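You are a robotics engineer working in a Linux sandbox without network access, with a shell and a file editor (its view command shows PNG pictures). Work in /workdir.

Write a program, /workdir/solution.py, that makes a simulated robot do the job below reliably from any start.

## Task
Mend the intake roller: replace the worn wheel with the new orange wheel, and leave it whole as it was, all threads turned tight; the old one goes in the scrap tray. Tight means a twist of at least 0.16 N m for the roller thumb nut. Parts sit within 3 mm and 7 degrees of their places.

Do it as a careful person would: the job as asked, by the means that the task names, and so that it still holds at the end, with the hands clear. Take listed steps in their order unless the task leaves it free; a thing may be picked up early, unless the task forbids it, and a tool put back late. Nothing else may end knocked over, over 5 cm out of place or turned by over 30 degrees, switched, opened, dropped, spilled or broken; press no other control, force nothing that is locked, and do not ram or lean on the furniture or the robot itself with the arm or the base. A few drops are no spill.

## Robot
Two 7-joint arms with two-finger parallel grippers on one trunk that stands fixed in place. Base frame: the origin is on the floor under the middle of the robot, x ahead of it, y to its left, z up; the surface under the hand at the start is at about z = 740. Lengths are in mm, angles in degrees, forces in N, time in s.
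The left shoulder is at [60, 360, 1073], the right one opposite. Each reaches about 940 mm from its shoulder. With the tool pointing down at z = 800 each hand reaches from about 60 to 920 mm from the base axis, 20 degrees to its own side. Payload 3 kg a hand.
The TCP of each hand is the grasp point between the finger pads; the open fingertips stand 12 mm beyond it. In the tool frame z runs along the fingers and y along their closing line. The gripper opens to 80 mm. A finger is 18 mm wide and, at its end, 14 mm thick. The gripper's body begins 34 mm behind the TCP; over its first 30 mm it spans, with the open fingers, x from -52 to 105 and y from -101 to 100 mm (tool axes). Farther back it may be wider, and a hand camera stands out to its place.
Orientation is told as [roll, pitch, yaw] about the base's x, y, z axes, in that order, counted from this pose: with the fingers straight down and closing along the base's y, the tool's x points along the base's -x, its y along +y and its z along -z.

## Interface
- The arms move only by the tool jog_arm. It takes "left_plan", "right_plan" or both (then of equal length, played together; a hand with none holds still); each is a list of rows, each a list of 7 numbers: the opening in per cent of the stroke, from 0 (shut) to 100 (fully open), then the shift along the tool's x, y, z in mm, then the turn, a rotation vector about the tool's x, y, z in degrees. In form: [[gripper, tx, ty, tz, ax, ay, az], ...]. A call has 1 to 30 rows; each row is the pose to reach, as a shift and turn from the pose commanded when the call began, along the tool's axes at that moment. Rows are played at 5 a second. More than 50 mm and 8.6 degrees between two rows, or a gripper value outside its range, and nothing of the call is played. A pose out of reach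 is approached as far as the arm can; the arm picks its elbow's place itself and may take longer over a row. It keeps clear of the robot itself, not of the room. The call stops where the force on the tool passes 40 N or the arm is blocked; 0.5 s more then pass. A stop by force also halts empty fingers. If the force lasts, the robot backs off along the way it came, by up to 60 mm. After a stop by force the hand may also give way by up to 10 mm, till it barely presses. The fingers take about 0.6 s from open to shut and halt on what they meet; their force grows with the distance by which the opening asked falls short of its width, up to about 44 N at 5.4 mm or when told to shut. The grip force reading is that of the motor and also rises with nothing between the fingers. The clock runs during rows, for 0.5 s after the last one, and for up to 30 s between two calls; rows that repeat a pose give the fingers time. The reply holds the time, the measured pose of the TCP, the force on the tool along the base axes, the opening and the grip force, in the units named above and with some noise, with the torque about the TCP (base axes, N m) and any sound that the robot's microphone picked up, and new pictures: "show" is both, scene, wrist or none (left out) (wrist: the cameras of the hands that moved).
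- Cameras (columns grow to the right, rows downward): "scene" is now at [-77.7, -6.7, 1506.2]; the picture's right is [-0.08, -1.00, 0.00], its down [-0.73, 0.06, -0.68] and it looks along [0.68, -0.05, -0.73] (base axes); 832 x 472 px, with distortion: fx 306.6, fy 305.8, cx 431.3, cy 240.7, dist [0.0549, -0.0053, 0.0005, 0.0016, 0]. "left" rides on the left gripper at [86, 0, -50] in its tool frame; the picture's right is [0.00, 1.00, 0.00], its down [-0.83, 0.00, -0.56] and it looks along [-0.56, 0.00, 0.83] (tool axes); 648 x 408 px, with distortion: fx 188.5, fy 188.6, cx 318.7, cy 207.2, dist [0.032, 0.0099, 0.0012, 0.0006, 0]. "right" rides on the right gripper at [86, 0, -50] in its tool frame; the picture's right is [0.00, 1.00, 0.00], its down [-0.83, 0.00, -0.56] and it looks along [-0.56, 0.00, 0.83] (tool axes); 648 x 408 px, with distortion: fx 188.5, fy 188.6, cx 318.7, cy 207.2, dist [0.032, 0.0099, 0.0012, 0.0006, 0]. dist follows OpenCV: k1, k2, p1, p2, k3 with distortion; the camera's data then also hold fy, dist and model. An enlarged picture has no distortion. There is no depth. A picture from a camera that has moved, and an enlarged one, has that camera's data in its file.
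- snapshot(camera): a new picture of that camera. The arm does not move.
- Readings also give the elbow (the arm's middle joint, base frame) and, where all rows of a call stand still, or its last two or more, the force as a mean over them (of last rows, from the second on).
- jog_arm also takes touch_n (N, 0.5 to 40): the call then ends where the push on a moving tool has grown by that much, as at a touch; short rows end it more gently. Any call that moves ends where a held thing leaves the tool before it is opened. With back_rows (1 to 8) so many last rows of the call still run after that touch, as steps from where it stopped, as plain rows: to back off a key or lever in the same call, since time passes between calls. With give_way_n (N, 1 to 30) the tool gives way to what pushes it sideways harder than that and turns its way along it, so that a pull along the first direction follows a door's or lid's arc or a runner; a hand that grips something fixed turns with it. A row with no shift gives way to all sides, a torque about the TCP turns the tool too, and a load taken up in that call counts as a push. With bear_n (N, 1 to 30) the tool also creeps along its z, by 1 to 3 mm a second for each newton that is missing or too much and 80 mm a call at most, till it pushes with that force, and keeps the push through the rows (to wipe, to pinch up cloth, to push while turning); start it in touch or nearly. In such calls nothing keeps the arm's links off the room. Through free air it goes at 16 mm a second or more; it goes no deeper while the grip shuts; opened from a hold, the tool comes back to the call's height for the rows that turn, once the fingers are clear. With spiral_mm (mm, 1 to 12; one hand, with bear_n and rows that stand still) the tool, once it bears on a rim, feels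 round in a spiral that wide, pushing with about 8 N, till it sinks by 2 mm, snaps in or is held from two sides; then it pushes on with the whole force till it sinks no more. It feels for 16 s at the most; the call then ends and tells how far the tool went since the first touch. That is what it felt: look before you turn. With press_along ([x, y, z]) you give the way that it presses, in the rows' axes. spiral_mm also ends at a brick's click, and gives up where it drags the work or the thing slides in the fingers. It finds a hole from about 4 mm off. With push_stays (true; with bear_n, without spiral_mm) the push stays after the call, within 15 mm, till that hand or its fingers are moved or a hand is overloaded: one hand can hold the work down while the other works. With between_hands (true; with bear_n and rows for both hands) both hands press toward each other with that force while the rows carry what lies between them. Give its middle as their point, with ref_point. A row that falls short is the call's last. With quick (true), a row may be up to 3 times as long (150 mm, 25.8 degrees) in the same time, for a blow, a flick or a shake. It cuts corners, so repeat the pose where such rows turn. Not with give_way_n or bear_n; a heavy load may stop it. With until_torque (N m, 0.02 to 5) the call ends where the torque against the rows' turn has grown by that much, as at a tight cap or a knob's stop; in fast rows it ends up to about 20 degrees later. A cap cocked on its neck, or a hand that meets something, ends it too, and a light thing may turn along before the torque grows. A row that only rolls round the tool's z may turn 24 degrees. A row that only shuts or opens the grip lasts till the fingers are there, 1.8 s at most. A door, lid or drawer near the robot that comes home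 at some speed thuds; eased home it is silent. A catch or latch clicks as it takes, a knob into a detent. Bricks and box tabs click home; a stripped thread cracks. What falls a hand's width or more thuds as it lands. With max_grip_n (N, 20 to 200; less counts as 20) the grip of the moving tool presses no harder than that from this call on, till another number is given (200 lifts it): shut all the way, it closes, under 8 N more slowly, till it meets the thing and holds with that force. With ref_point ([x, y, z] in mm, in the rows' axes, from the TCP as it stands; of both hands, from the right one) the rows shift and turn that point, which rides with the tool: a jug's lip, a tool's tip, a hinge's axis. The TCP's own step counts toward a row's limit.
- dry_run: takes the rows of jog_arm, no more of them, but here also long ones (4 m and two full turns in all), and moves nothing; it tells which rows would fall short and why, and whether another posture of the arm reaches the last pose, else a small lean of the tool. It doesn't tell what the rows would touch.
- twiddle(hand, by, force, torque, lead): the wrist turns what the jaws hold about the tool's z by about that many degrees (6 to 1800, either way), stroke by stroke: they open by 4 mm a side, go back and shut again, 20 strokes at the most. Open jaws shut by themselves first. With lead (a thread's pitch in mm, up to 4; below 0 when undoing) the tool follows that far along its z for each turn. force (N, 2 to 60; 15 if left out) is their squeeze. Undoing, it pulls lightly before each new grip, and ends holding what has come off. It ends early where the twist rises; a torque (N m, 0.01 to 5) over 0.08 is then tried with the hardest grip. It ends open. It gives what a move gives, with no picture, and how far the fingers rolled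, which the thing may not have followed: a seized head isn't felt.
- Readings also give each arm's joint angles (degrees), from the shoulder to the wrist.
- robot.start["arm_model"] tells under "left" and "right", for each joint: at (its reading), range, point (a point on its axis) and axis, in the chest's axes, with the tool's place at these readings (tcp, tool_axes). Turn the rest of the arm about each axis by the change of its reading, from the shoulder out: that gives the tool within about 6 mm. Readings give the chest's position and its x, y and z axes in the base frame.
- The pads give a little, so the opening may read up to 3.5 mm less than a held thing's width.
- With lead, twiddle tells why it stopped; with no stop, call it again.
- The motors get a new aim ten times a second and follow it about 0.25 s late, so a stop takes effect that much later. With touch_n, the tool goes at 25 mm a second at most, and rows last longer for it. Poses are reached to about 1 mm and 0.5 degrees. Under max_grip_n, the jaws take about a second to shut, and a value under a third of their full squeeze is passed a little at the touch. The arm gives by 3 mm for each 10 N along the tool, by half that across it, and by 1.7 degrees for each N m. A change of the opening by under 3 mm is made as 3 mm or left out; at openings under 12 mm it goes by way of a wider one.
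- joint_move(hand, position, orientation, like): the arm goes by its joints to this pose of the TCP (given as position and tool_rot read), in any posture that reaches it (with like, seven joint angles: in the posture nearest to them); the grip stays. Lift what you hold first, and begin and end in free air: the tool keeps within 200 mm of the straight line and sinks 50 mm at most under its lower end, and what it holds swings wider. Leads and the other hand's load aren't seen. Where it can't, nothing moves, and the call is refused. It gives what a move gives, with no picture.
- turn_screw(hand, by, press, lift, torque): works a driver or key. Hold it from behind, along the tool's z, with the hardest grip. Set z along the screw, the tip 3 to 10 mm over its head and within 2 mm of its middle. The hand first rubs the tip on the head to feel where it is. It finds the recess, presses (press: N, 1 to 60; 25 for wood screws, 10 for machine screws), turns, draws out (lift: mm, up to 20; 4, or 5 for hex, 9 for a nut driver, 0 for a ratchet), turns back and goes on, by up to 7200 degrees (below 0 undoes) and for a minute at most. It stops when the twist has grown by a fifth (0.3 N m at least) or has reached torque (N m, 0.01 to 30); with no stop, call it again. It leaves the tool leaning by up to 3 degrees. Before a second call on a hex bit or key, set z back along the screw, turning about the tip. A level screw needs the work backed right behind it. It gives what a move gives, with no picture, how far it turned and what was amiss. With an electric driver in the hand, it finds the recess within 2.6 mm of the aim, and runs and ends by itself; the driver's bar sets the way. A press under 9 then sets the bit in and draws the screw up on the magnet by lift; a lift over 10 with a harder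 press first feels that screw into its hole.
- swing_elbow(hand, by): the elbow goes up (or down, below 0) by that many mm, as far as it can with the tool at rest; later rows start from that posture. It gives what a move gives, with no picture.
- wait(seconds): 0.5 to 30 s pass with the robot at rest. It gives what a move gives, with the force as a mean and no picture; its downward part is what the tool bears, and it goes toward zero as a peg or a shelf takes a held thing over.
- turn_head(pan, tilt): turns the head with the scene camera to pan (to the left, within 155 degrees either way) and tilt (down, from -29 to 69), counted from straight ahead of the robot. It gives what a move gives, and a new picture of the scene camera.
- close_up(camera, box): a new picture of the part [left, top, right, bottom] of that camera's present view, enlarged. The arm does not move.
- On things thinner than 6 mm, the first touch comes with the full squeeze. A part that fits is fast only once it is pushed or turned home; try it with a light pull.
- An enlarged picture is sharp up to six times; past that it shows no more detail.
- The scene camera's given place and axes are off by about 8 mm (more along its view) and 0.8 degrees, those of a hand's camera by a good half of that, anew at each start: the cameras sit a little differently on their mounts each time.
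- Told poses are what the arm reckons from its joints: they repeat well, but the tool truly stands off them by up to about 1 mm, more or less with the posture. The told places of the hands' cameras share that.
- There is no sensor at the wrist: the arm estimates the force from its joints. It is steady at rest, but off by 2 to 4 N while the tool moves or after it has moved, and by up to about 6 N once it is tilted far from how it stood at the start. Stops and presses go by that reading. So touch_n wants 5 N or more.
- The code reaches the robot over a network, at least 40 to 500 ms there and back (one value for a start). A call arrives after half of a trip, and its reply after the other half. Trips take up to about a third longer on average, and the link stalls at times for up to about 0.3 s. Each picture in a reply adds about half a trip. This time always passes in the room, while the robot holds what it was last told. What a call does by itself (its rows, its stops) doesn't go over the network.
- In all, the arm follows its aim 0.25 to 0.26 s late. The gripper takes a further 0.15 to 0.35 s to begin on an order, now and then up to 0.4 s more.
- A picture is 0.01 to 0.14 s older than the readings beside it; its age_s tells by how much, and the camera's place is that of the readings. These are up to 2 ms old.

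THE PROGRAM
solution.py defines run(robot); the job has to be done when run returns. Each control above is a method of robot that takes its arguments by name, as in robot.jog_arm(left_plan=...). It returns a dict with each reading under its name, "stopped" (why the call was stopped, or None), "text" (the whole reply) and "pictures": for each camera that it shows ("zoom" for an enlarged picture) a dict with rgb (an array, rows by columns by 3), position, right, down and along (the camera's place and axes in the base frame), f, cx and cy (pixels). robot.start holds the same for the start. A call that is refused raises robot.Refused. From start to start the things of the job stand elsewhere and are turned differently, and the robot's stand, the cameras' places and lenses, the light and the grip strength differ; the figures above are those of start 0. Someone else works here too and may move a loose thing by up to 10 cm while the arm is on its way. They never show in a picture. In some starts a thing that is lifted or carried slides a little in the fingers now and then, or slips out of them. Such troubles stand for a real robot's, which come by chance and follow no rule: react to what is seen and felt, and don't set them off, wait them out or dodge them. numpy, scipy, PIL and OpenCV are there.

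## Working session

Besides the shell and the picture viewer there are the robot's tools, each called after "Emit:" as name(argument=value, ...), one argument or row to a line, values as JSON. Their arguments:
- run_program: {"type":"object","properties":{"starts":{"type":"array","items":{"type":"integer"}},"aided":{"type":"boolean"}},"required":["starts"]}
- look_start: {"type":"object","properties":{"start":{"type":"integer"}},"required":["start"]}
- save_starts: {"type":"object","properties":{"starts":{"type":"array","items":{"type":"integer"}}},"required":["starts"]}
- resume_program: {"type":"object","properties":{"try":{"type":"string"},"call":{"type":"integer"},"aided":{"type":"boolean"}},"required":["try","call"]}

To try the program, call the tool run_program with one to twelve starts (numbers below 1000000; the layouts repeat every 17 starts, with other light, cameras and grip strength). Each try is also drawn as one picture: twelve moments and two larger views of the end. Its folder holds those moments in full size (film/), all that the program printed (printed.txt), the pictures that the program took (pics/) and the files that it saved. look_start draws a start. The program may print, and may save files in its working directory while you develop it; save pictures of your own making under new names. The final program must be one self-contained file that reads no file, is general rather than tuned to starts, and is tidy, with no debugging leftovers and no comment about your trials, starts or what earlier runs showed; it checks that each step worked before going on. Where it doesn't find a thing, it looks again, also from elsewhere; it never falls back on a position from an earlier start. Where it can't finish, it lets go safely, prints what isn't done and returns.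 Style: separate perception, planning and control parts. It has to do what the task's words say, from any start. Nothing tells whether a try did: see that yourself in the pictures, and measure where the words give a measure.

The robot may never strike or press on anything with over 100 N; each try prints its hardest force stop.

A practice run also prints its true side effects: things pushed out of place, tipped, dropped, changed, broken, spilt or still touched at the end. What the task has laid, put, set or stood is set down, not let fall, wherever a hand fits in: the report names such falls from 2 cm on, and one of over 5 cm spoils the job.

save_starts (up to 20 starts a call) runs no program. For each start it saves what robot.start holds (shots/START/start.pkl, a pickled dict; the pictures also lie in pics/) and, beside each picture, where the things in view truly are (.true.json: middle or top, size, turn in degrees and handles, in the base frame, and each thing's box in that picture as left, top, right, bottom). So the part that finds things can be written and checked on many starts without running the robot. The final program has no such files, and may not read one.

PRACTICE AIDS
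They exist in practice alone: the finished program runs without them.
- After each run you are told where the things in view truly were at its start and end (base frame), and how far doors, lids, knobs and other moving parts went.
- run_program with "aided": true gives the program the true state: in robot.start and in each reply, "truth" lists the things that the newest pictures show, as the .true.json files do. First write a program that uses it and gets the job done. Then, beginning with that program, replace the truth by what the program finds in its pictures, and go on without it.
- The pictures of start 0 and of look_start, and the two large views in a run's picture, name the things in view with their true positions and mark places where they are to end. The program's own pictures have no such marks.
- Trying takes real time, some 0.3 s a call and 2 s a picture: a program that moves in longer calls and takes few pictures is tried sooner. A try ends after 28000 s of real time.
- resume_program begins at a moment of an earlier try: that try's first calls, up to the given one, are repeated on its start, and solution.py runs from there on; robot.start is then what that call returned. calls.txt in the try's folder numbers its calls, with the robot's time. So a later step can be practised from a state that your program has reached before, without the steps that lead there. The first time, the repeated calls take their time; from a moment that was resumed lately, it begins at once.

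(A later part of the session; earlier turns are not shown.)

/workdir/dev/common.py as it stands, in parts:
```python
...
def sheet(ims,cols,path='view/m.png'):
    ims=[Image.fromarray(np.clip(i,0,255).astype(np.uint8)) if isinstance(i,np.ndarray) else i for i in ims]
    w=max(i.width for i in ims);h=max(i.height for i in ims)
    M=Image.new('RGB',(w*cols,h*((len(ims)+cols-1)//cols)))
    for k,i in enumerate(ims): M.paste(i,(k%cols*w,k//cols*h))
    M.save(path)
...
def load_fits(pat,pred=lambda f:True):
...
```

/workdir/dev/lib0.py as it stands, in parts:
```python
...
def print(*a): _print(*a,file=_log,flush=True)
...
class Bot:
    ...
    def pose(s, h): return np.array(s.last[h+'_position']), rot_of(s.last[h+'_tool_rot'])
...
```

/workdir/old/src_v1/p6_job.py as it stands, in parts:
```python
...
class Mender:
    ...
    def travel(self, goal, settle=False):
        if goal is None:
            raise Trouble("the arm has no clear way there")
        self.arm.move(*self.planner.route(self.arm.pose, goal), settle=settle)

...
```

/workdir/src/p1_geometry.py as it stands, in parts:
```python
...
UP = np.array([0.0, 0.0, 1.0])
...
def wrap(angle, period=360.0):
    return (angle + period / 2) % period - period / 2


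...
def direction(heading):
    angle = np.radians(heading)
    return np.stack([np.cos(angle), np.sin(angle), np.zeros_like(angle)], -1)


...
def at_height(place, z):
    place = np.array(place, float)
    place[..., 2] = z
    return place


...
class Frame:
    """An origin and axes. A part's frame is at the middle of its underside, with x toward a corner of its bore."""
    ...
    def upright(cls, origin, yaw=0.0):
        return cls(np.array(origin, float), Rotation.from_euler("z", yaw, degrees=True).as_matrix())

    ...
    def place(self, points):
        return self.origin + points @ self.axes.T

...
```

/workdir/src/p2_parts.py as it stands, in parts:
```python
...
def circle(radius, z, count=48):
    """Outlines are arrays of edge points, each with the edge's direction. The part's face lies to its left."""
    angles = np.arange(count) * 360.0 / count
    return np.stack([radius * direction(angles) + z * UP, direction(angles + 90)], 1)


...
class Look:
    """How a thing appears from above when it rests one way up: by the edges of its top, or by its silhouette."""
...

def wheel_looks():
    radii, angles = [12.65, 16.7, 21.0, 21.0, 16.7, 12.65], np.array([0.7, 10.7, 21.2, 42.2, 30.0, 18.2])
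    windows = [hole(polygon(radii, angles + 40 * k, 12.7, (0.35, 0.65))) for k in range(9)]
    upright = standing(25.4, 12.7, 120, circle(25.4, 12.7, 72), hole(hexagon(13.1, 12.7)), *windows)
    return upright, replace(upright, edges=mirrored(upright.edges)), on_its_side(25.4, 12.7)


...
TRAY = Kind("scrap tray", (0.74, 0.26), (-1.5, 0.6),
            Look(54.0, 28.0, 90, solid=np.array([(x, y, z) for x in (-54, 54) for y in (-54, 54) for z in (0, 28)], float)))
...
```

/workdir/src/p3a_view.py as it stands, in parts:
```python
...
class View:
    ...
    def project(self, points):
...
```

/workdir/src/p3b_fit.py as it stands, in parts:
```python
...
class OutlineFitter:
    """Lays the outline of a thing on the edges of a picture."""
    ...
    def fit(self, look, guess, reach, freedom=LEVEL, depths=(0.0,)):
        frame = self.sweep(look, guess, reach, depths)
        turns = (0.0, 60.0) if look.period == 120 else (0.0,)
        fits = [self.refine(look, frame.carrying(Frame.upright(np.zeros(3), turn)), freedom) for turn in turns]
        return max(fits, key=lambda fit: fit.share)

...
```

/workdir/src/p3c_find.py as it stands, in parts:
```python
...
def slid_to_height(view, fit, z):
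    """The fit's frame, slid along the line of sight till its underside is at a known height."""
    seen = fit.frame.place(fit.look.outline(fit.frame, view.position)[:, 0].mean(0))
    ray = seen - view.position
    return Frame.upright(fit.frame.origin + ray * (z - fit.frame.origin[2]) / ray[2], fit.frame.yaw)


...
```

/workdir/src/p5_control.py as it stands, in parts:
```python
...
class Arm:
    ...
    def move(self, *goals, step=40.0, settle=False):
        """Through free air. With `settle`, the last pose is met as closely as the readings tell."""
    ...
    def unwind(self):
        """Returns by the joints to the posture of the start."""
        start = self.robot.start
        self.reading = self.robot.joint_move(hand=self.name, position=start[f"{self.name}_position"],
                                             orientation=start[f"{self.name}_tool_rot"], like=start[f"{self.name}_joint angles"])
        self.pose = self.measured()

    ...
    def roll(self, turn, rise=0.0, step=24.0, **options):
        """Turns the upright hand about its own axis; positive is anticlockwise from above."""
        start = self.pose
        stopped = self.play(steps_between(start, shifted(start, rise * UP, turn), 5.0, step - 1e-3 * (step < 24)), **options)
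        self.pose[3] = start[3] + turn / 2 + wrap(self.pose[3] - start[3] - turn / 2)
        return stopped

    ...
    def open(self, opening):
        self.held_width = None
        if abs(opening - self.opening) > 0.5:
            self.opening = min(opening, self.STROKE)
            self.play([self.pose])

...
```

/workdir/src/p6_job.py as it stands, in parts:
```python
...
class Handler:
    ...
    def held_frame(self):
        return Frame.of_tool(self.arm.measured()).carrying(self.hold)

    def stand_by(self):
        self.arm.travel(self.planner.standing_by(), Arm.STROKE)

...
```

```bash
cd /workdir && sed -n 1,330p src/p6_job.py
```

```text
# ---------------------------------------------------------------- control: looking

class Observer:
    """Carries a hand's camera about and keeps the record of the bench true."""

    def __init__(self, robot, arm, planner):
        self.arm, self.planner, self.bench = arm, planner, arm.bench
        self.camera = HandCamera(robot, arm)

    def measure_roller(self, foot):
        """Views the nut from several sides. That gives the roller's axis, the camera's true seat and a map of the bench."""
        arm, camera, bench, seat = self.arm, self.camera, self.bench, STACK[-1][1]
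        outward, side = np.degrees(np.arctan2(*(foot - arm.linkage.shoulder)[1::-1])), arm.linkage.side
        tour = ((180.0, 0.0, 300.0), (outward + 100 * side, 0.0, 275.0), (outward + 70 * side, 45.0, CRUISE),
                (outward + 35 * side, 45.0, 330.0), (outward - 20 * side, 45.0, CRUISE), (outward, 0.0, 275.0))
        sightings, wide_views = [], []
        bench.centre_on(foot)
        for heading, tilt, height in tour:
            pose = self.planner.viewpoint(foot, heading, tilt, height)
            if pose is None:
                continue
            arm.move(at_height(pose, max(pose[2], arm.pose[2])), pose, pose)
            wide_views.append(camera.wide())
            camera.wood = np.median([wood_colour(view) for view in wide_views], 0)
            if not sightings:
                places = spot_roller(camera.corrected(wide_views[-1])[0], BENCH_HEIGHT)
                foot = next((place for place in places if level_distance(place, foot) < 70.0), foot)
            told = camera.close_up(foot + (seat + NUT.height) * UP, 30.0 if sightings else 42.0)
            view, tool = camera.corrected(told)
            fit = OutlineFitter(view, NUT).fit(NUT.upright, Frame.upright(foot + seat * UP), 10.0 if len(sightings) > 1 else 24.0,
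                                               ANY_HEIGHT, np.arange(-16.0, 17.0, 8.0))
            if fit.share > 0.55:
                sightings.append((told, tool.axes, told.position + (fit.frame.origin - view.position) @ view.axes @ told.axes.T))
                camera.mount, nut, misfits = solve_mount(sightings)
                if misfits.max() > 1.5:
                    sightings.pop(misfits.argmax())
                    camera.mount, nut, _ = solve_mount(sightings)
                foot = nut - seat * UP
        if len(sightings) < 4:
            return False
        bench.centre_on(foot)
        for told in wide_views:
            view, tool = camera.corrected(told)
            bench.add_view(bare_wood(view, bench.grid) & ~hidden_by_hand(view, tool, arm.width, bench.grid))
        return True

    def in_sight(self, view, tool, points):
        hidden = hidden_by_hand(view, tool, self.arm.width, points) | self.bench.behind_roller(view.position, points)
        return view.shows(points) & ~hidden

    def look_round(self):
        """A wide view, which also brings the map of the bench up to date."""
        view, tool = self.camera.corrected(self.camera.wide())
        grid = self.bench.grid
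        steep = level_distance(grid, view.position) < 1.2 * (view.position[2] - grid[..., 2])
        self.bench.refresh(bare_wood(view, grid), steep & self.in_sight(view, tool, grid))
        return view, tool

    def close_up(self, look, frame, reach):
        return self.camera.corrected(self.camera.close_up(frame.place(0.75 * look.height * UP), 1.5 * look.radius + reach + 3.0))

    def inspect(self, kind, guess, reach, freedom=LEVEL, depths=(0.0,)):
        """The fit of an upright thing near a guess, and the close-up in which it was made."""
        view, _ = self.close_up(kind.upright, guess, reach)
        return OutlineFitter(view, kind).fit(kind.upright, guess, reach, freedom, depths), view

    # ------------------------------------------------------------ loose things

    def identify(self, thing, place, reach=10.0):
        """Whether a close-up shows a thing near a place. Where it is and which way up then go on record."""
        guess = Frame.upright(at_height(place, self.bench.support(thing.kind, place)))
        view, _ = self.close_up(thing.look, guess, reach)
        fitter = OutlineFitter(view, thing.kind)
        fit = fitter.fit(thing.look, guess, reach)
        if thing.fell or fit.share < 0.8:
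            fits = [fit] + [fitter.fit(look, guess, reach) for look in thing.kind.looks if look is not thing.look]
            fit = max(fits, key=lambda other: other.share + 0.2 * (other.look is thing.look and not thing.fell))
        # Other things have the silhouette of a lying part, but not on what was bare bench.
        if fit.share < (0.6 if fit.look is not thing.kind.lying else 0.68 if self.bench.was_bare(place) else 0.88):
            return False
        self.bench.note(thing, slid_to_height(view, fit, self.bench.support(thing.kind, fit.frame.origin)), fit.look)
        return True

    def examine(self, thing):
        """Looks closely and aslant at a part that fell, which tells its two faces apart."""
        for height in (130.0, CRUISE):
            pose = self.planner.viewpoint(thing.frame.origin, None, 0.0, height)
            if pose is not None:
                self.arm.travel(pose, Arm.STROKE)
                if self.identify(thing, thing.frame.origin):
                    break
        thing.fell = False

    def likely_places(self, thing, last):
        """Where a wide view shows something like the thing, nearest to its last place first."""
        view, tool = self.look_round()
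        grid = level_grid(at_height(view.position, self.bench.foot[2] + 0.6 * thing.kind.height), 450.0, 2.5)
        places = [place for place in spot_kind(view, thing.kind, grid, self.in_sight(view, tool, grid))[:12]
                  if self.bench.may_be(thing, place)][:6]
        if thing in self.bench.loose and view.shows(last):
            places = [last] + [place for place in places if level_distance(place, last) > 6.0]
        return sorted(places, key=lambda place: level_distance(place, last) + 300.0 * (thing.fell and not self.bench.was_bare(place)))

    def find(self, thing, pose=None):
        """Searches for a loose thing: from a pose if one is given, from over its last place, then from all round."""
        foot = self.bench.foot
        last = foot if thing.frame is None else thing.frame.origin
        ring = ((-170, 0), (0, 170), (0, -170), (-120, -340), (100, -340), (-120, 340), (100, 340))
        wishes = [(last, None)] * (thing.frame is not None) + [(foot, -60.0), (foot, 60.0)] + [(foot + (x, y, 0), None) for x, y in ring]
        suspects = [last]
        while pose is not None or wishes:
            pose = self.planner.lookout(*wishes.pop(0)) if pose is None else pose
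            if pose is None:
                continue
            self.arm.travel(pose, Arm.STROKE)
            pose, places = None, self.likely_places(thing, last)[:4]
            if any(self.identify(thing, place) for place in places):
                return self.examine(thing) if thing.fell else None
            for place in places:
                if self.bench.was_bare(place) and len(suspects) < 6 and level_distance(np.array(suspects), place).min() > 40.0:
                    suspects.append(place)
                    wishes.insert(0, (place, None))
        self.bench.forget(thing)
        raise Trouble(f"the {thing.kind.name} was not found")

    # ------------------------------------------------------------ the shaft

    def views_of_shaft(self, tilt):
        """Moves from one place over the shaft to the next, beginning where the hand is if that will do."""
        foot, pose = self.bench.foot, self.arm.pose
        if level_distance(pose, foot) < 10.0 and abs(pose[4] - tilt) < 5.0 and pose[2] > foot[2] + CRUISE - 5.0:
            yield
        for heading, lean in ((None, 0.0), (pose[3] + 90.0, tilt), (pose[3] - 90.0, 0.0)):
            goal = self.planner.viewpoint(foot, heading, lean, 275.0)
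            if goal is not None:
                self.arm.travel(goal, Arm.STROKE)
                yield

    def shaft_yaw(self):
        for _ in self.views_of_shaft(45.0):
            fit, _ = self.inspect(SHAFT_END, Frame.upright(self.bench.foot + HEX_TOP * UP), 1.6)
            if fit.share > 0.6:
                return fit.frame.yaw
        raise Trouble("the shaft's end was not seen")

    def level_on_shaft(self, part):
        """How high a part sits on the shaft, or None if it is not seen there."""
        foot = self.bench.foot
        for _ in self.views_of_shaft(part.kind.tilt):
            if part.kind is NUT:
                fit, view = self.inspect(NUT, Frame.upright(foot + (part.seat + 6.0) * UP), 7.0, ANY_HEIGHT, (-7.0, 0.0, 7.0))
                place = slid_to_axis(view, fit, foot)
                if fit.share > 0.55 and level_distance(place, foot) < 3.0:
                    return float(place[2] - foot[2])
                continue
            for level in (part.seat, HEX_TOP):
                if self.inspect(part.kind, Frame.upright(foot + level * UP), 2.4)[0].share > 0.5:
                    return level
        return None

    def see_in_hand(self, part, hold):
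        """A held part's frame in tool axes as a close-up shows it, or None."""
        guess = Frame.of_tool(self.arm.measured()).carrying(hold)
        view, tool = self.close_up(part.look, guess, 7.0)
        fit = OutlineFitter(view, part.kind).fit(part.look, guess, 7.0, LOOSE)
        return fit.frame.seen_from(tool) if fit.share >= 0.5 else None


# ---------------------------------------------------------------- control: taking and leaving

GRIP = 35.0             # N
NUT_GRIP = 40.0         # enough to hold a twist well over what is asked


class Handler:
    """Takes and leaves parts with one arm. `hold` is the frame of the `held` part in tool axes."""

    def __init__(self, robot, name, bench):
        self.bench, self.arm = bench, Arm(robot, name, bench)
        self.planner = Planner(self.arm, bench)
        self.observer = Observer(robot, self.arm, self.planner)
        self.held = self.hold = None

    def held_frame(self):
        return Frame.of_tool(self.arm.measured()).carrying(self.hold)

    def stand_by(self):
        self.arm.travel(self.planner.standing_by(), Arm.STROKE)

    def grip(self, part):
        if not self.arm.grip(2 * part.kind.radius, NUT_GRIP if part.kind is NUT else GRIP):
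            raise Trouble(f"the fingers missed the {part.kind.name}")

    def take(self, part, grip, frame):
        """Feels its way to a grip from nearby and closes on the part."""
        arm, start = self.arm, self.arm.pose
        if arm.feel_to(grip, 8.0):
            if np.linalg.norm(arm.pose[:3] - grip[:3]) > 6.0:
                raise Trouble(f"the hand met something at the {part.kind.name}")
            arm.move(shifted(arm.pose, 1.5 * unit(start[:3] - grip[:3])))
        self.grip(part)
        self.held, self.hold = part, frame.seen_from(Frame.of_tool(arm.pose))

    def let_go(self, clearance=16.0):
        """Returns the place of the bench under the part."""
        part, frame = self.held, self.held_frame()
        self.held = None
        self.arm.open(2 * part.kind.radius + clearance)
        return Frame.upright(at_height(frame.place(part.kind.height / 2 * UP), self.bench.foot[2]), frame.yaw)

    def check_hold(self):
        """Measures how the held part lies in the hand. Returns False if it has slid far."""
        seen = None if self.held.lies else self.observer.see_in_hand(self.held, self.hold)
        if seen is None:
            return True
        shift, lean, self.hold = sifted_hold(self.hold, seen, self.held.kind.height, self.observer.camera.seat.origin)
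        return shift < 3.5 and lean < 5.0

    def pick_up(self, part, grip):
        """Takes a part from the bench, after a last look from close by."""
        planned, look, opening = part.frame, part.look, approach_opening(part.kind)
        self.arm.travel(hover_pose(grip), opening)
        seen = self.observer.identify(part, planned.origin) and part.look is look
        grip = shifted(grip, part.frame.origin - planned.origin)
        turned = part.lies and abs(wrap(part.frame.yaw - planned.yaw, 180.0)) > 12.0
        blocked = level_distance(part.frame.origin, planned.origin) > 3.0 and self.planner.choose([grip], opening, part) is None
        if not seen or turned or blocked:
            raise Trouble(f"the {part.kind.name} has moved")
        self.arm.move(shifted(grip, 32.0 * UP))
        self.take(part, grip, part.bore_frame())
        self.bench.forget(part)
        self.arm.rise()

    def lower(self, pose, slack):
        """Brings the held part down by touch. It must come within `slack` of the height foreseen."""
        self.arm.travel(None if pose is None else shifted(pose, 32.0 * UP))
        if self.arm.feel_to(shifted(pose, -8.0 * UP)) and self.arm.pose[2] > pose[2] + 5.0:
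            self.arm.move(shifted(self.arm.pose, 3.0 * UP))
            self.arm.feel_to(shifted(pose, -8.0 * UP), 8.0)
        if self.arm.pose[2] > pose[2] + slack:
            self.bench.block(pose[:3])
            raise Trouble(f"something is in the way of the {self.held.kind.name}")

    def set_down(self):
        """Leaves the held part on a free place of the bench, standing if it can."""
        part = self.held
        self.lower(self.planner.parking(part, self.hold), 20.0)
        part.fell = part.lies or 10.0 < self.held_frame().lean
        self.bench.note(part, self.let_go(), part.look)
        self.arm.move(hover_pose(self.arm.pose), step=20.0)
        if not self.observer.identify(part, part.frame.origin):
            self.observer.find(part)
        if part.fell:
            self.observer.examine(part)

    def grip_to_shift(self, part):
        """A lying part is best taken with the hand leaning back, since leaning forward then stands it up."""
        return self.planner.taking(part, (-25.0, -16.0, 0.0, 20.0, 40.0) if part.lies else (45.0, 35.0, 25.0, 15.0, 0.0, -15.0))

    def shift(self, part):
        """Moves a part to a better place."""
        self.observer.find(part)
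        grip = self.grip_to_shift(part)
        if grip is not None:
            self.pick_up(part, grip)
            self.set_down()

    def drag(self, part):
        """Slides a part out of a place where the fingers can't close on it."""
        self.observer.find(part)
        way, arm = self.planner.dragging(part), self.arm
        if way is None:
            return
        arm.travel(shifted(way[0], 30.0 * UP), 0.0, settle=True)
        if arm.feel_to(shifted(way[0], -8.0 * UP)):
            pressed = [at_height(pose, arm.pose[2]) for pose in way]
            arm.move(pressed[-1], step=6.0)
            self.bench.note(part, Frame(part.frame.origin + way[-1][:3] - way[0][:3], part.frame.axes), part.look)
        arm.rise()

    def get_clear(self):
        """After a step went wrong: leaves the hand empty and over the bench."""
        arm, part = self.arm, self.held
        arm.pose = arm.measured()
        if part is not None and arm.holds and part not in self.bench.stack:
            arm.rise()
            self.check_hold()
            self.set_down()
        elif part is not None:
            self.bench.forget(part)
            part.frame, part.fell = self.let_go(20.0), True
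        elif arm.opening < arm.width - 2.0:
            arm.open(arm.width + 20.0)
        if arm.pose[4] > 60.0:
            arm.move(backed_off(arm.pose, 70.0))
        arm.rise()


# ---------------------------------------------------------------- the job

STROKE_TURN = 288.0
NUT_TWIST = 0.3         # N m
NUT_LEAD_IN = 11.0      # the nut meets the stud this far over its seat
TRIES = 7


class Mender:
    """The job's steps. Each starts from what is on record, so it can be tried again after `recover`."""

    def __init__(self, robot):
        self.robot = robot
        self.parts = [Thing(kind, seat) for kind, seat in STACK]
        self.new_wheel, self.tray = Thing(ORANGE_WHEEL, self.parts[0].seat), Thing(TRAY)
        self.bench = Bench(self.parts)
        self.main, self.helper = (Handler(robot, name, self.bench) for name in ("left", "right"))
        self.laid_in_tray = False

    def steps(self):
        worn, *middle, bearing, nut = self.parts
        return [("find the roller", self.survey, None),
                ("find the orange wheel", self.look_for, self.new_wheel),
                ("find the scrap tray", self.look_for, self.tray),
                ("take off the thumb nut", self.take_off, nut),
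                ("take off the bearing", self.take_off, bearing),
                ("see how the shaft is turned", self.measure_shaft, None),
                *((f"take off the {part.kind.name}", self.take_off, part) for part in reversed(middle)),
                ("put the worn wheel in the scrap tray", self.scrap, worn),
                *((f"put on the {part.kind.name}", self.put_on, part) for part in (self.new_wheel, *middle, bearing)),
```

```bash
cd /workdir && sed -n 330,660p src/p6_job.py
```

```text
                *((f"put on the {part.kind.name}", self.put_on, part) for part in (self.new_wheel, *middle, bearing)),
                ("screw the thumb nut on tight", self.screw_on, nut),
                ("see that the worn wheel is still in the tray", self.scrap, worn)]

    def attempt(self, step, *things):
        for count in range(TRIES):
            try:
                if count:
                    self.recover(unwind=count % 3 == 0)
                return step(*things)
            except (Trouble, self.robot.Refused) as trouble:
                reason = trouble
        raise Trouble(reason)

    def recover(self, unwind=False):
        if self.helper.held is not None:
            self.main.get_clear()
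            self.main.stand_by()
        self.helper.get_clear()
        self.helper.stand_by()
        self.main.get_clear()
        if unwind:
            self.main.stand_by()
            self.main.arm.unwind()

    def leave_safely(self):
        """Empties the hands, if need be straight down where they are, and lifts them clear."""
        try:
            self.attempt(self.recover)
        except Trouble:
            for handler in (self.main, self.helper):
                arm = handler.arm
                with suppress(Trouble, self.robot.Refused):
                    while arm.holds and arm.pose[2] > self.bench.foot[2] and not arm.feel_to(shifted(arm.pose, -100.0 * UP)):
                        continue
                with suppress(Trouble, self.robot.Refused):
                    arm.open(arm.width + 20.0)
                    arm.rise()

    # ------------------------------------------------------------ finding

    def roller_candidates(self):
        """Places where the head's camera shows something like the roller; from other angles too, once the arms are aside."""
        picture = self.robot.start["pictures"]["scene"]
        for pan in (0.0, 25.0, -25.0, None):
            view = View.of(picture)
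            yield from spot_roller(replace(view, wood=wood_colour(view)), BENCH_HEIGHT)[:2]
            if pan is not None:
                self.main.stand_by()
                self.helper.stand_by()
                picture = self.robot.turn_head(pan=pan, tilt=45.0)["pictures"]["scene"]

    def survey(self):
        for foot in self.roller_candidates():
            if foot[1] * self.main.arm.linkage.side < 0:
                self.main, self.helper = self.helper, self.main
            self.helper.stand_by()
            if self.main.observer.measure_roller(foot):
                return
        raise Trouble("the roller was not found")

    def look_for(self, thing):
        pose = self.main.arm.pose
        self.main.observer.find(thing, self.bench.cruising(pose) if pose[4] > 20.0 else None)

    def measure_shaft(self):
        spacer = self.parts[-3]
        grip = self.main.planner.at_shaft(spacer)
        self.main.arm.travel(None if grip is None else self.bench.cruising(grip), Arm.STROKE)
        yaw = self.main.observer.shaft_yaw()
        for part in (self.new_wheel, *self.parts):
            part.yaw = yaw

    def locate(self, part):
        """Finds a part that got away, on the shaft or on the bench."""
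        if part in self.bench.stack or part in self.bench.loose:
            return
        level = self.main.observer.level_on_shaft(part)
        if level is not None:
            return self.bench.mount(part, level)
        try:
            self.main.observer.find(part)
        except Trouble:
            if part.kind is NUT:
                raise
            self.feel_for(part)

    def feel_for(self, part):
        """Makes sure by touch of a part that should be on its seat but was not seen."""
        self.bench.mount(part, part.seat)
        self.take_on_shaft(part)
        self.main.let_go()
        self.main.arm.rise()

    # ------------------------------------------------------------ loose parts

    def fetch(self, part):
        """Takes a part from the bench in the grip that it needs at the shaft."""
        main = self.main
        ready = (part.kind.upright, part.kind.flipped if part.kind is WORN_WHEEL else None)
        for _ in range(TRIES):
            grip = main.planner.fitting(part) if part.look in ready else None
            main.observer.find(part, None if grip is None else self.bench.cruising(hover_pose(grip)))
            grip = main.planner.fitting(part) if part.look in ready else None
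            if grip is not None:
                return main.pick_up(part, grip)
            self.improve(part, turn_over=part.look not in ready and not part.lies)
        raise Trouble(f"the {part.kind.name} can't be brought into a good grip")

    def improve(self, part, turn_over):
        """Does one thing toward having a part upright at a place where it is easy to take."""
        main, helper = self.main, self.helper
        grip = main.planner.taking(part, (0.0,)) if turn_over else None
        if grip is not None:
            return self.turn_over(part, grip)
        ways = ((main, main.grip_to_shift, main.shift), (helper, helper.grip_to_shift, helper.shift),
                (main, main.planner.dragging, main.drag), (helper, helper.planner.dragging, helper.drag))
        for handler, plan, act in ways:
            if plan(part) is not None:
                if handler is main:
                    return act(part)
                main.stand_by()
                act(part)
                return helper.stand_by()
        if not self.bench.overlook(part.frame.origin):
            raise Trouble(f"the {part.kind.name} is out of reach")

    def turn_over(self, part, grip):
        """One hand picks the part up, the other takes it by its underside and sets it down."""
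        giver, taker = self.main, self.helper
        giver.pick_up(part, grip)
        for bank in (45.0, -45.0):
            offer = giver.planner.offering(bank)
            grip = None if offer is None else taker.planner.receiving(part.kind, offer)
            if grip is not None:
                break
        else:
            raise Trouble("the hands can't meet")
        giver.arm.travel(offer, settle=True)
        taker.arm.travel(backed_off(grip, 80.0), approach_opening(part.kind))
        taker.arm.move(backed_off(grip, 30.0), settle=True)
        taker.take(part, grip, Frame.of_tool(grip).carrying(giver.hold))
        giver.let_go()
        part.look = part.kind.upright
        giver.arm.move(backed_off(offer, 80.0), step=20.0)
        giver.stand_by()
        taker.set_down()
        taker.stand_by()

    # ------------------------------------------------------------ stripping the shaft

    def take_on_shaft(self, part):
        main, bench = self.main, self.bench
        grip = main.planner.for_strokes(part.level, STROKE_TURN) if part.kind is NUT else main.planner.at_shaft(part)
        main.arm.travel(None if grip is None else bench.cruising(grip), Arm.STROKE, settle=True)
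        main.observer.look_round()
        main.arm.open(approach_opening(part.kind))
        main.arm.move(shifted(grip, 14.0 * UP), step=25.0)
        try:
            main.take(part, grip, Frame.upright(bench.foot + part.level * UP, part.yaw))
        except Trouble:
            bench.forget(part)
            raise

    def lift_off_shaft(self, part):
        main = self.main
        self.take_on_shaft(part)
        if part.kind is NUT:
            self.unscrew(part)
        main.arm.rise()
        self.bench.forget(part)
        main.check_hold()
        if part.look.period == 120:
            part.yaw += 60.0 * round(wrap(main.held_frame().yaw - part.yaw, 120.0) / 60.0)

    def take_off(self, part):
        self.locate(part)
        if part in self.bench.stack:
            self.lift_off_shaft(part)
            self.main.set_down()

    def scrap(self, wheel):
        main, bench = self.main, self.bench
        self.locate(wheel)
        main.observer.find(self.tray)
        if wheel in bench.stack:
            self.lift_off_shaft(wheel)
            self.new_wheel.yaw = wheel.yaw
        else:
            self.look_for(wheel)
            if bench.in_tray(wheel.frame.origin) and (self.laid_in_tray or main.grip_to_shift(wheel) is None):
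                return
            self.fetch(wheel)
            main.check_hold()
        self.laid_in_tray = False
        main.lower(main.planner.scrapping(main.hold, self.tray), 12.0)
        bench.note(wheel, main.let_go(8.0), wheel.look)
        self.laid_in_tray = True
        main.arm.rise()
        for thing in (self.tray, wheel):
            main.observer.find(thing, bench.cruising(main.arm.pose))
        if not bench.in_tray(wheel.frame.origin):
            raise Trouble("the worn wheel is not in the tray")

    # ------------------------------------------------------------ rebuilding

    def bring_to_stud(self, part):
        """Holds a part just over the stud, in line with the shaft. Returns the pose that would have it home."""
        main, bench = self.main, self.bench
        self.take_off(part)
        self.fetch(part)
        grip = main.planner.for_strokes(part.seat, -STROKE_TURN) if part.kind is NUT else main.planner.seating(part, main.hold)
        main.arm.travel(None if grip is None else bench.cruising(grip), settle=True)
        if not main.check_hold():
            raise Trouble(f"the {part.kind.name} has slid in the fingers")
        if part.look.period:
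            grip = shifted(grip, turn=wrap(part.yaw - Frame.of_tool(grip).carrying(main.hold).yaw, 60.0))
        home = shifted(grip, bench.foot + part.seat * UP - Frame.of_tool(grip).carrying(main.hold).origin)
        main.arm.move(shifted(home, (STUD_TOP + 5.0 - part.seat) * UP), step=15.0, settle=True)
        return home

    def put_on(self, part):
        main, arm = self.main, self.main.arm
        home = self.bring_to_stud(part)
        for twist in (0.0, 3.0, -3.0, 6.0, -6.0, None):
            arm.feel_to(at_height(arm.pose, home[2] - 5.0))
            if arm.measured()[2] < home[2] + 3.0:
                break
            if twist is None:
                raise Trouble(f"the {part.kind.name} does not go onto the shaft")
            arm.move(shifted(at_height(home, arm.pose[2] + 2.0), turn=twist), settle=True)
            arm.search_down(2.0)
        self.bench.mount(part, part.seat)
        main.let_go()
        arm.rise()
        level = main.observer.level_on_shaft(part)
        if level is None:
            self.feel_for(part)
        elif level != part.seat:
            part.level = level
            raise Trouble(f"the {part.kind.name} is not home")

    # ------------------------------------------------------------ the thumb nut

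    def nut_is_caught(self):
        """Tries the held nut with a light pull."""
        arm = self.main.arm
        rest, before = arm.pose, arm.measured()[2]
        arm.play([shifted(rest, 3.0 * UP)] * 2)
        caught = arm.measured()[2] - before < 1.8
        if caught:
            arm.play([rest])
        return caught

    def regrip_nut(self, nut, start):
        arm = self.main.arm
        arm.open(2 * NUT.radius + 10.0)
        arm.roll(start[3] - arm.pose[3])
        arm.move(at_height(start, arm.pose[2]), settle=True)
        self.main.grip(nut)

    def unscrew(self, nut):
        arm = self.main.arm
        start = self.main.planner.on_shaft(NUT, nut.level, arm.pose[3])
        for _ in range(16):
            if arm.roll(STROKE_TURN, PITCH * STROKE_TURN / 360):
                raise Trouble("the thumb nut jams")
            if not self.nut_is_caught():
                return
            self.regrip_nut(nut, start)
        raise Trouble("the thumb nut does not come off")

    def start_thread(self, nut, home):
        arm = self.main.arm
        arm.feel_to(shifted(home, 5.0 * UP))
        if arm.measured()[2] > home[2] + NUT_LEAD_IN + 2.0:
            arm.search_down(2.0)
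        self.bench.mount(nut, nut.seat + NUT_LEAD_IN)
        for _ in range(3):
            arm.roll(-STROKE_TURN, bear_n=5)
            if self.nut_is_caught():
                return
            arm.roll(STROKE_TURN)
        self.bench.forget(nut)
        raise Trouble("the thumb nut does not take the thread")

    def tighten(self, nut, start):
        """Runs the nut down in quick strokes; a slow turn from a fresh grip then proves the twist."""
        arm = self.main.arm
        for _ in range(16):
            self.regrip_nut(nut, start)
            if arm.roll(-STROKE_TURN, -PITCH * STROKE_TURN / 360, until_torque=NUT_TWIST):
                self.regrip_nut(nut, start)
                if arm.roll(-60.0, step=3.0, until_torque=NUT_TWIST):
                    return
        raise Trouble("the thumb nut does not come tight")

    def screw_on(self, nut):
        main = self.main
        home = self.bring_to_stud(nut)
        self.start_thread(nut, home)
        self.tighten(nut, main.planner.on_shaft(NUT, nut.seat, home[3]))
        main.let_go()
        main.arm.rise()
        level = main.observer.level_on_shaft(nut)
        if level is None or abs(level - nut.seat) > 3.0:
            self.bench.forget(nut)
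            raise Trouble("the thumb nut is not home")
        nut.level = nut.seat


def run(robot):
    mender = Mender(robot)
    steps = mender.steps()
    for done, (_, step, thing) in enumerate(steps):
        try:
            mender.attempt(step, *[thing] * (thing is not None))
        except Trouble as trouble:
            mender.leave_safely()
            print(f"Stopped: {trouble}. Not done: {'; '.join(name for name, _, _ in steps[done:])}.")
            return
    print("The roller is mended and the worn wheel is in the scrap tray.")
```

```bash
cd /workdir && cat dev/harness.py dev/sum.sh dev/common.py mk.sh; ls runs/025 runs/025/* | head -40
```

```text
# ======== development harness
import pickle, time, traceback, sys
np.set_printoptions(precision=1, suppress=True, linewidth=200)
_LOG=open('log.txt','w'); _CALLS=open('moves.txt','w'); _FITS=[]; _M=[]; _S=[]
def log(*a):
    r=_S[0]; print(f'[{r.n}] t={r.t}',*[np.round(v,1) if isinstance(v,(float,np.ndarray)) else v for v in a],file=_LOG,flush=True)
_NAMES={'green wheel':'green wheel','orange wheel':'orange wheel','worn wheel':'worn wheel','spacer':'roller spacer','bearing':'roller bearing','thumb nut':'roller thumb nut','scrap tray':'rol scrap'}
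class Spy:
    def __init__(s,robot): s._r=robot; s.start=robot.start; s.Refused=robot.Refused; s.n=0; s.last=robot.start; s.t=0; s.truth=robot.start.get('truth') or []; s.zooms=0
    def __getattr__(s,name):
        f=getattr(s._r,name)
        def call(**kw):
            r=f(**kw); s.n+=1; s.last=r; s.t=r.get('t',s.t); s.zooms+=name=='close_up'
            if r.get('pictures') and r.get('truth'): s.truth=r['truth']
            x=[l for l in r['text'].split('\n') if l.startswith(('heard','stopped')) or 'reach' in l or 'went' in l]
            x=[l[:170] for l in x if 'changed by as much' not in l]
            if x: log('   TEXT',' | '.join(x))
            if name=='jog_arm':
                h='left' if 'left_plan' in kw else 'right'
                print(s.n,s.t,h,len(kw[h+'_plan']),{k:v for k,v in kw.items() if 'plan' not in k and k!='press_along'},r[h+'_position'],r[h+'_tool_rot'],'F',r[h+'_wrist_force'],'M',r[h+'_moment'],'o',r[h+'_opening'],r[h+'_gripper_force'],[int(v) for v in r[h+'_joint angles']],bool(r['stopped']),file=_CALLS,flush=True)
            return r
        return call
def _wrap(cls,name,before=None,after=None):
    f=getattr(cls,name)
    def g(self,*a,**k):
        if before: before(self,*a,**k)
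        r=f(self,*a,**k)
        if after: after(self,r,*a,**k)
        return r
    setattr(cls,name,g)
def _fi(self,view,kind): self.kind=kind
_wrap(OutlineFitter,'__init__',_fi)
def _fit(self,fit,look,guess,*a,**k):
    kind=self.kind; r=_S[0]; c=fit.frame.place(UP*look.height/2); txt=''; t=None
    fr=sys._getframe(2); tag=fr.f_code.co_name
    if tag in('inspect','<listcomp>'): tag=fr.f_back.f_code.co_name
    ts=[t for t in r.truth if t['name']==_NAMES.get(kind.name)]
    if ts:
        t=min(ts,key=lambda t:np.linalg.norm(np.array(t.get('centre') or t['top'])-c)); e=c-np.array(t.get('centre') or t['top'])
        txt=f"err {e} tilt {t.get('tilt')}"
    log('  ',tag,kind.name,kind.looks.index(look),fit.frame.origin,f'yaw {fit.frame.yaw:.1f} lean {fit.frame.lean:.1f} share {fit.share:.2f}',txt)
    _FITS.append(dict(n=r.n,zoom=r.zooms-1,tag=tag,kind=kind.name,look=kind.looks.index(look),view={k:v for k,v in vars(self.view).items() if k!='rgb'},fit=(fit.frame.origin,fit.frame.axes,fit.share),guess=(guess.origin,guess.axes),truth=t))
_wrap(OutlineFitter,'fit',after=_fit)
_sh=sifted_hold
def sifted_hold(hold,seen,*a):
    r=_sh(hold,seen,*a); log('   hold shift',r[0],'lean',r[1],'raw',seen.origin-hold.origin)
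    if r[0]>2.5 or r[1]>4: log('NOTE slid',r[0],r[1])
    return r
def _reh(self,cost,stops,*a,**k):
    fr=sys._getframe(2)
    while fr.f_code.co_name in('choose','choose_way','g'): fr=fr.f_back
    n=fr.f_code.co_name; ok=np.isfinite(cost)
    if n!='viewpoint' or not ok.any(): log('   plan',self.arm.name,n,f'{ok.sum()}/{len(ok)}',cost.min())
_wrap(Planner,'rehearse',after=_reh)
def _ft(self,r,goal,*a): log('   felt',r,self.measured()[:3]-goal[:3])
_wrap(Arm,'feel_to',after=_ft)
_wrap(Arm,'grip',after=lambda s,r,w,f: r or log('NOTE grip missed',s.width,w))
_wrap(Observer,'level_on_shaft',after=lambda s,r,p: log('   level',p.kind.name,r))
_wrap(Observer,'measure_roller',after=lambda s,r,f: log('   foot',r,s.bench.foot,'mount',s.camera.mount,s.arm.name))
_wrap(Handler,'pick_up',lambda s,p,g: log('   pick',s.arm.name,p.kind.name,g))
for _c,_n in ((Handler,'shift'),(Handler,'drag'),(Mender,'turn_over'),(Mender,'feel_for'),(Arm,'unwind'),(Bench,'overlook')):
    _wrap(_c,_n,lambda s,*a,_n=_n: log('NOTE',_n,getattr(getattr(s,'arm',None),'name',''),a and hasattr(a[0],'kind') and a[0].kind.name))
def _ti(self,*a):
    Exception.__init__(self,*a); log('TROUBLE',*a,' <- '.join(f.name for f in traceback.extract_stack()[::-1][1:9] if f.name not in('g','attempt','run'))[:90])
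Trouble.__init__=_ti
def _at(self,step,*things):
    log('STEP',step.__name__,*[t.kind.name for t in things])
    try:
        st=dict(parts=self.parts,new_wheel=self.new_wheel,tray=self.tray)
        pack=lambda t:dict(vars(t),kind=None,look=t.kind.looks.index(t.look),frame=t.frame and (t.frame.origin,t.frame.axes))
        allt=[*self.parts,self.new_wheel,self.tray]; b=self.bench
        pickle.dump(dict(things=[pack(t) for t in allt],bench={k:v for k,v in vars(b).items() if k not in('stack','loose','grid')},stack=[allt.index(t) for t in b.stack],loose=[allt.index(t) for t in b.loose],main=self.main.arm.name,laid=self.laid_in_tray,
            arms={h.arm.name:dict(pose=h.arm.pose,opening=h.arm.opening,mount=h.observer.camera.mount,wood=h.observer.camera.wood) for h in (self.main,self.helper)}),open(f'state{_S[0].n}.pkl','wb'))
    except Exception as e: log('state not saved',repr(e))
_wrap(Mender,'attempt',_at)
_wrap(Mender,'__init__',lambda s,r:_M.append(s))
_run=run
def run(robot):
    spy=Spy(robot); _S.append(spy)
    pickle.dump(robot.start,open('start.pkl','wb'))
    try: _run(spy); log('END')
    except Exception as e:
        log('END CRASH',repr(e),' <- '.join(f'{f.name}:{f.lineno}' for f in traceback.extract_tb(e.__traceback__)[::-1] if f.name!='g'))
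    pickle.dump(_FITS,open('fits.pkl','wb'))
#!/bin/bash
# compact summary of a run: dev/sum.sh 018
for d in $(ls -d /workdir/runs/$1_start* | sort -t t -k4 -n); do
  echo "== ${d##*_}: $(grep ' END' $d/log.txt | cut -c1-250) | $(grep -h 'Stopped\|mended' $d/printed.txt | cut -c1-110)"
  grep -h 'heard\|TROUBLE\|NOTE' $d/log.txt | cut -c1-170 | head -${2:-8}
done
import pickle,glob,sys,time
for f in ('p0_head','p1_geometry','p2_parts','p3a_view','p3b_fit','p3c_find'):
    try: exec(compile(open(f'/workdir/src/{f}.py').read(),f,'exec'))
    except FileNotFoundError: pass
np.set_printoptions(precision=2,suppress=True,linewidth=170)
from PIL import Image,ImageDraw
def recs(pat='runs/014_*/rec.pkl'):
    return {int(f.split('start')[1].split('/')[0]):pickle.load(open(f,'rb')) for f in sorted(glob.glob(pat))}
def tr(r,name):
    for src in [r['start']]+list(r['shots'].values()):
        for t in src.get('truth') or []:
            if t['name']==name: return t
def sheet(ims,cols,path='view/m.png'):
    ims=[Image.fromarray(np.clip(i,0,255).astype(np.uint8)) if isinstance(i,np.ndarray) else i for i in ims]
    w=max(i.width for i in ims);h=max(i.height for i in ims)
    M=Image.new('RGB',(w*cols,h*((len(ims)+cols-1)//cols)))
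    for k,i in enumerate(ims): M.paste(i,(k%cols*w,k//cols*h))
    M.save(path)
def drawfit(v,outline,frame,size=300,rad=None,label=''):
    p=v.project(frame.place(outline[:,0])); c=p.mean(0); r=np.abs(p-c).max()*1.3 if rad is None else rad/v.pixel_size(frame.origin)
    k=size/2/r; M=np.array([[k,0,size/2-k*c[0]],[0,k,size/2-k*c[1]]])
    im=cv2.warpAffine(255*(np.clip(v.rgb,0,255)/255)**0.7,M,(size,size),flags=cv2.INTER_CUBIC).clip(0,255).astype(np.uint8)
    for q in (p-c)*k+size/2: cv2.circle(im,(int(q[0]*8),int(q[1]*8)),6,(0,255,255),-1,cv2.LINE_AA,3)
    cv2.putText(im,label,(2,12),0,0.42,(255,255,0),1,cv2.LINE_AA); return im
def fits_of(folder):
    F=pickle.load(open(folder+'/fits.pkl','rb'))
    zooms=sorted(glob.glob(folder+'/pics/*zoom*.png'))
    return F,zooms
def load_fits(pat,pred=lambda f:True):
    out=[]
    for folder in sorted(glob.glob(pat)):
        try: F,z=fits_of(folder)
        except Exception: continue
        for f in F:
            if pred(f):
                f['v']=View(rgb=np.asarray(Image.open(z[f['zoom']]).convert('RGB'),np.float32),**f['view']); f['folder']=folder; f['frame']=Frame(*f['fit'][:2]); f['K']=KINDS[f['kind']]; f['L']=f['K'].looks[f['look']]; out.append(f)
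    return out
def show(fs,cols=4,size=330,rad=None): sheet([drawfit(f['v'],f['L'].outline(f['frame'],f['v'].position),f['frame'],size,rad,label=f"{f['folder'][5:]} {f['n']} {f['fit'][2]:.2f}") for f in fs],cols)
KINDS={k.name:k for k in (GREEN_WHEEL,ORANGE_WHEEL,WORN_WHEEL,SPACER,BEARING,NUT,SHAFT_END,TRAY)}
#!/bin/bash
cd /workdir; cat src/p0_head.py src/p1_geometry.py src/p2_parts.py src/p3a_view.py src/p3b_fit.py src/p3c_find.py src/p4_plan.py src/p5_control.py src/p6_job.py "$@" > solution.py; python3 -m py_compile solution.py && python3 -m pyflakes solution.py 2>/dev/null | headls: cannot access 'runs/025': No such file or directory
ls: cannot access 'runs/025/*': No such file or directory
```

```bash
cd /workdir && python3 - <<'E'
import re
p='src/p6_job.py'; s=open(p).read()
s=s.replace("arm.move(at_height(pose, max(pose[2], arm.pose[2])), pose, pose)","arm.travel(pose, settle=True)")
s=s.replace("""        if unwind:
            self.main.stand_by()
            self.main.arm.unwind()""","""        if unwind:
            with suppress(Trouble):
                self.main.stand_by()
            self.main.arm.unwind()""")
s=s.replace("part.yaw += 60.0 * round(wrap(main.held_frame().yaw - part.yaw, 120.0) / 60.0)","part.yaw += 60.0 * (abs(wrap(main.held_frame().yaw - part.yaw, WINDOW_PITCH)) > WINDOW_PITCH / 4)")
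open(p,'w').write(s)
p='src/p2_parts.py'; s=open(p).read()
s=s.replace("def wheel_looks():","WINDOW_PITCH = 40.0     # a wheel has nine windows round its hexagonal bore\n\n\ndef wheel_looks():").replace("angles + 40 * k, 12.7","angles + WINDOW_PITCH * k, 12.7")
open(p,'w').write(s)
p='src/p3b_fit.py'; s=open(p).read()
s=s.replace("turns = (0.0, 60.0) if look.period == 120 else (0.0,)","turns = np.arange(0.0, 120.0, WINDOW_PITCH / 2) if look.period == 120 else (0.0,)")
open(p,'w').write(s)
E
ls runs | tail -12; python3 - <<'E'
import sys; sys.path.insert(0,'/workdir/dev')
import os; os.chdir('/workdir')
exec(open('dev/common.py').read())
fs=load_fits('runs/02[45]*',lambda f:f['kind']=='scrap tray')
for f in fs: print(f['folder'],f['n'],round(f['fit'][2],2),f['truth'] and {k:f['truth'][k] for k in f['truth'] if k not in('box',)},f['frame'].origin,f['frame'].yaw)
if fs:
    sheet([f['v'].rgb for f in fs[:4]],2)
E
```

```text
019_start11
020_start11
021_start20
021_start24
021_start27
021_start29
021_start32
022_start24
023_start24
024_start24
025_start3
025_start9
runs/025_start3 29 0.76 {'name': 'rol scrap', 'top': [626.0, 61.0, 744.0], 'size': [104.0, 104.0], 'yaw': -97.0} [627.07  61.05 739.53] -6.721463120741
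runs/025_start3 172 0.68 {'name': 'rol scrap', 'top': [626.0, 61.0, 744.0], 'size': [104.0, 104.0], 'yaw': -97.0} [623.72  62.16 737.48] -6.68409446492417
runs/025_start3 188 0.66 {'name': 'rol scrap', 'top': [627.0, 59.0, 744.0], 'size': [104.0, 104.0], 'yaw': -97.0} [624.72  58.73 744.36] -6.933963182605974
runs/025_start3 390 0.84 {'name': 'rol scrap', 'top': [627.0, 59.0, 744.0], 'size': [104.0, 104.0], 'yaw': -97.0} [629.41  60.42 737.64] -6.9022590705201265
```

```bash
cd /workdir && python3 - <<'E'
exec(open('dev/common.py').read())
fs=load_fits('runs/02[45]*',lambda f:f['kind']=='scrap tray')
ims=[]
for f in fs:
    v=f['v']; t=f['truth']; fr=Frame.upright(np.array(t['top'])-[0,0,4],t['yaw'])
    im=(255*(v.rgb/255)**0.7).astype(np.uint8).copy()
    im=cv2.resize(im,None,fx=1.3,fy=1.3)
    for h,z,c in ((52,4,(0,255,255)),(52,28,(0,255,0)),(55,28,(255,255,0))):
        p=v.project(fr.place(np.array([(h,h,z),(-h,h,z),(-h,-h,z),(h,-h,z)],float)))*1.3+0.15
        for a,b in zip(p,np.roll(p,1,0)):
            for s in np.linspace(0,1,9): cv2.circle(im,tuple(int(x) for x in a+(b-a)*s),1,c,-1)
    ims.append(im)
sheet(ims,2)
E
```

```text
(no output)
```

View /workdir/view/m.png

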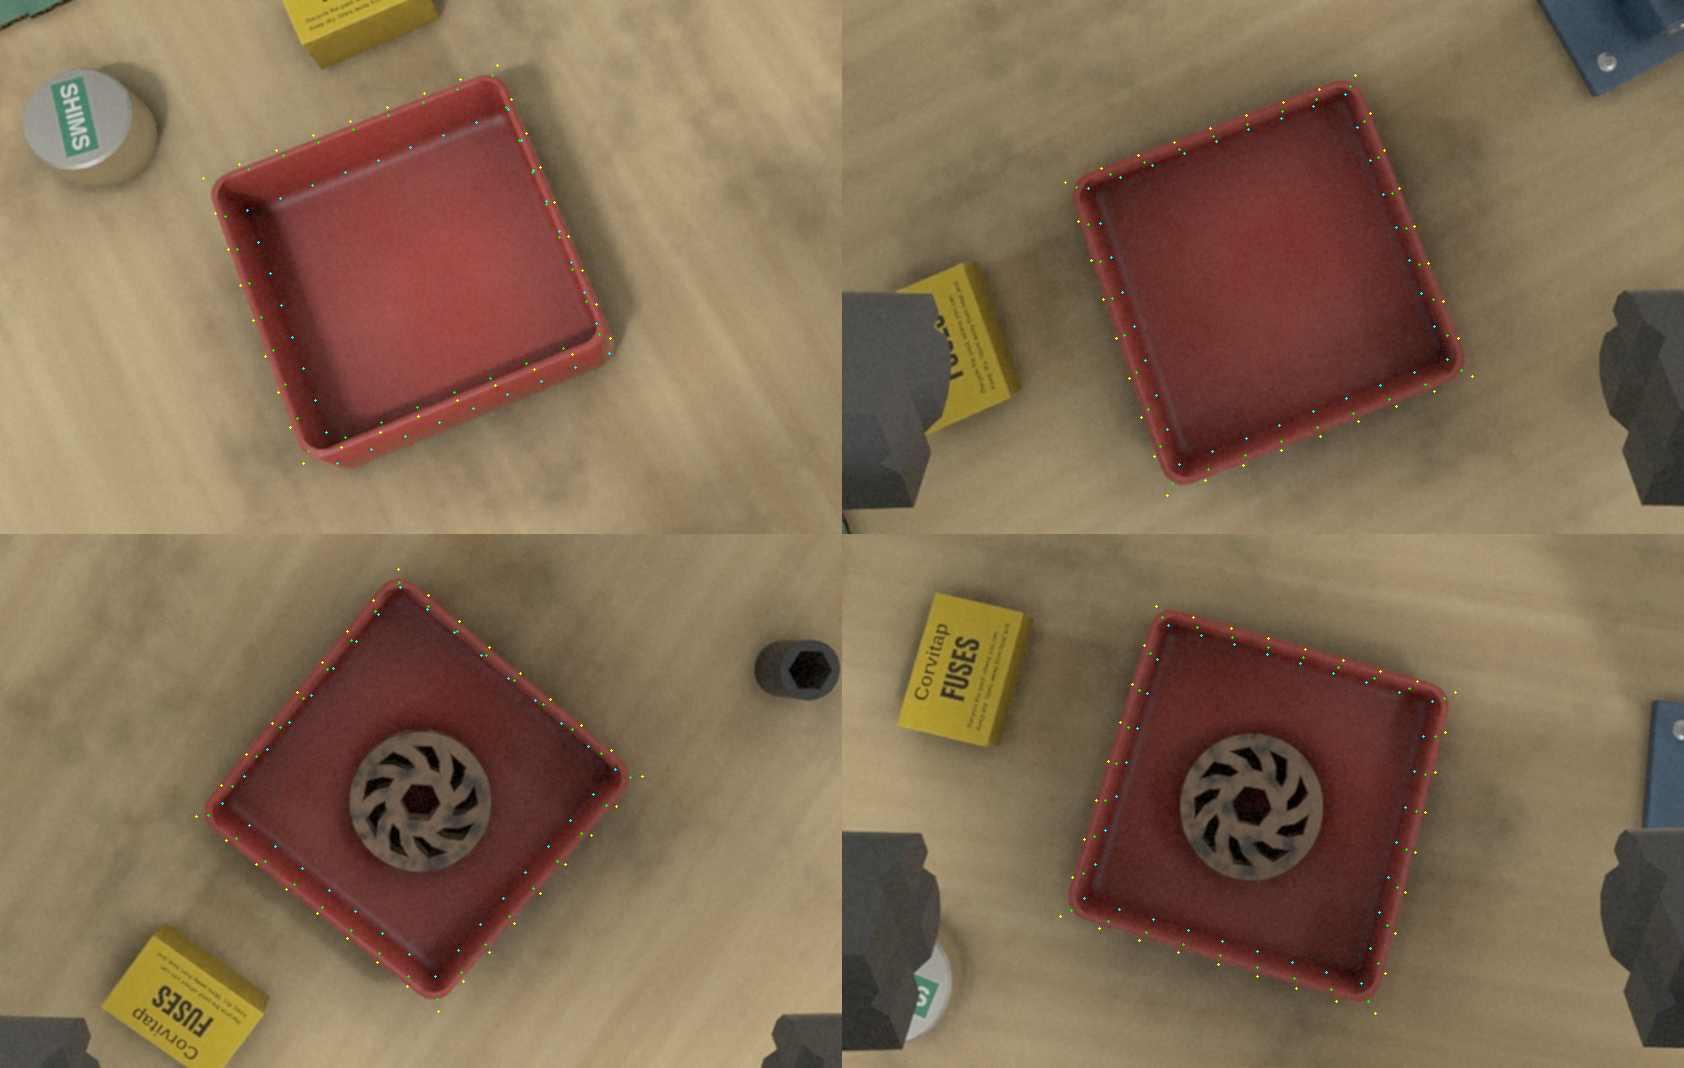

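```bash
cd /workdir && python3 - <<'E'
exec(open('dev/common.py').read())
fs=load_fits('runs/02[45]*',lambda f:f['kind']=='scrap tray')
def box(h,r,H,taper):
    a=np.array([q*90+k*30 for q in range(4) for k in range(4)],float); c=np.sqrt(2)*direction(np.repeat(np.arange(4)*90+45.,4))
    return np.concatenate([(hh-r)*c+r*direction(a)+z*UP for hh,z in ((h-taper,0),(h,H))])
for h,r,H,tp in ((52,6,28,0),(52.5,6,28,0),(53,6,28,0),(52,6,30,0),(52.5,7,28,0),(52.5,6,28,1.5),(52.5,6,29,0)):
    L=Look(h,H,90,solid=box(h,r,H,tp)); out=[]
    for f in fs:
        t=f['truth']; fit=OutlineFitter(f['v'],TRAY).fit(L,Frame(*f['guess']),10.0)
        fr=slid_to_height(f['v'],fit,740.)
        out.append(f"{fit.share:.2f} z{fit.frame.origin[2]-740:+.1f} {(fr.origin-t['top'])[:2].round(1)}")
    print(h,r,H,tp,' | '.join(out))
E
```

```text
52 6 28 0 0.69 z+0.5 [0.5 8.5] | 0.89 z+2.5 [-1.3 -0.2] | 0.93 z+1.9 [ 1.1 -0.2] | 0.89 z+1.7 [1.  0.5]
52.5 6 28 0 0.66 z-2.6 [0.5 8.5] | 0.86 z-0.5 [-1.3 -0.2] | 0.88 z+0.3 [-0.7 -0.1] | 0.79 z-0.7 [-1.   0.6]
53 6 28 0 0.93 z-0.0 [-1.7 -1.2] | 0.81 z+2.8 [-0.3  0.9] | 0.94 z+2.7 [0.1 1.1] | 0.93 z+2.8 [0.1 1.8]
52 6 30 0 0.66 z-1.7 [0.8 8.1] | 0.85 z+1.8 [-1.3 -2.2] | 0.88 z+1.3 [-0.5 -0.3] | 0.89 z-0.2 [1.1 0.5]
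52.5 7 28 0 0.65 z-2.4 [0.5 8.6] | 0.80 z+0.7 [-1.   1.9] | 0.91 z+1.8 [-0.5  1.9] | 0.70 z+1.4 [-1.  -1.2]
52.5 6 28 1.5 0.65 z-0.7 [0.7 7.1] | 0.86 z-0.5 [-1.3 -0.2] | 0.88 z+0.3 [-0.7 -0.1] | 0.79 z-0.7 [-1.   0.6]
52.5 6 29 0 0.88 z+1.6 [-1.6 -1.6] | 0.81 z-0.2 [-0.9  1.8] | 0.88 z-0.8 [-0.6 -0.2] | 0.93 z+5.0 [0.1 1.8]
```

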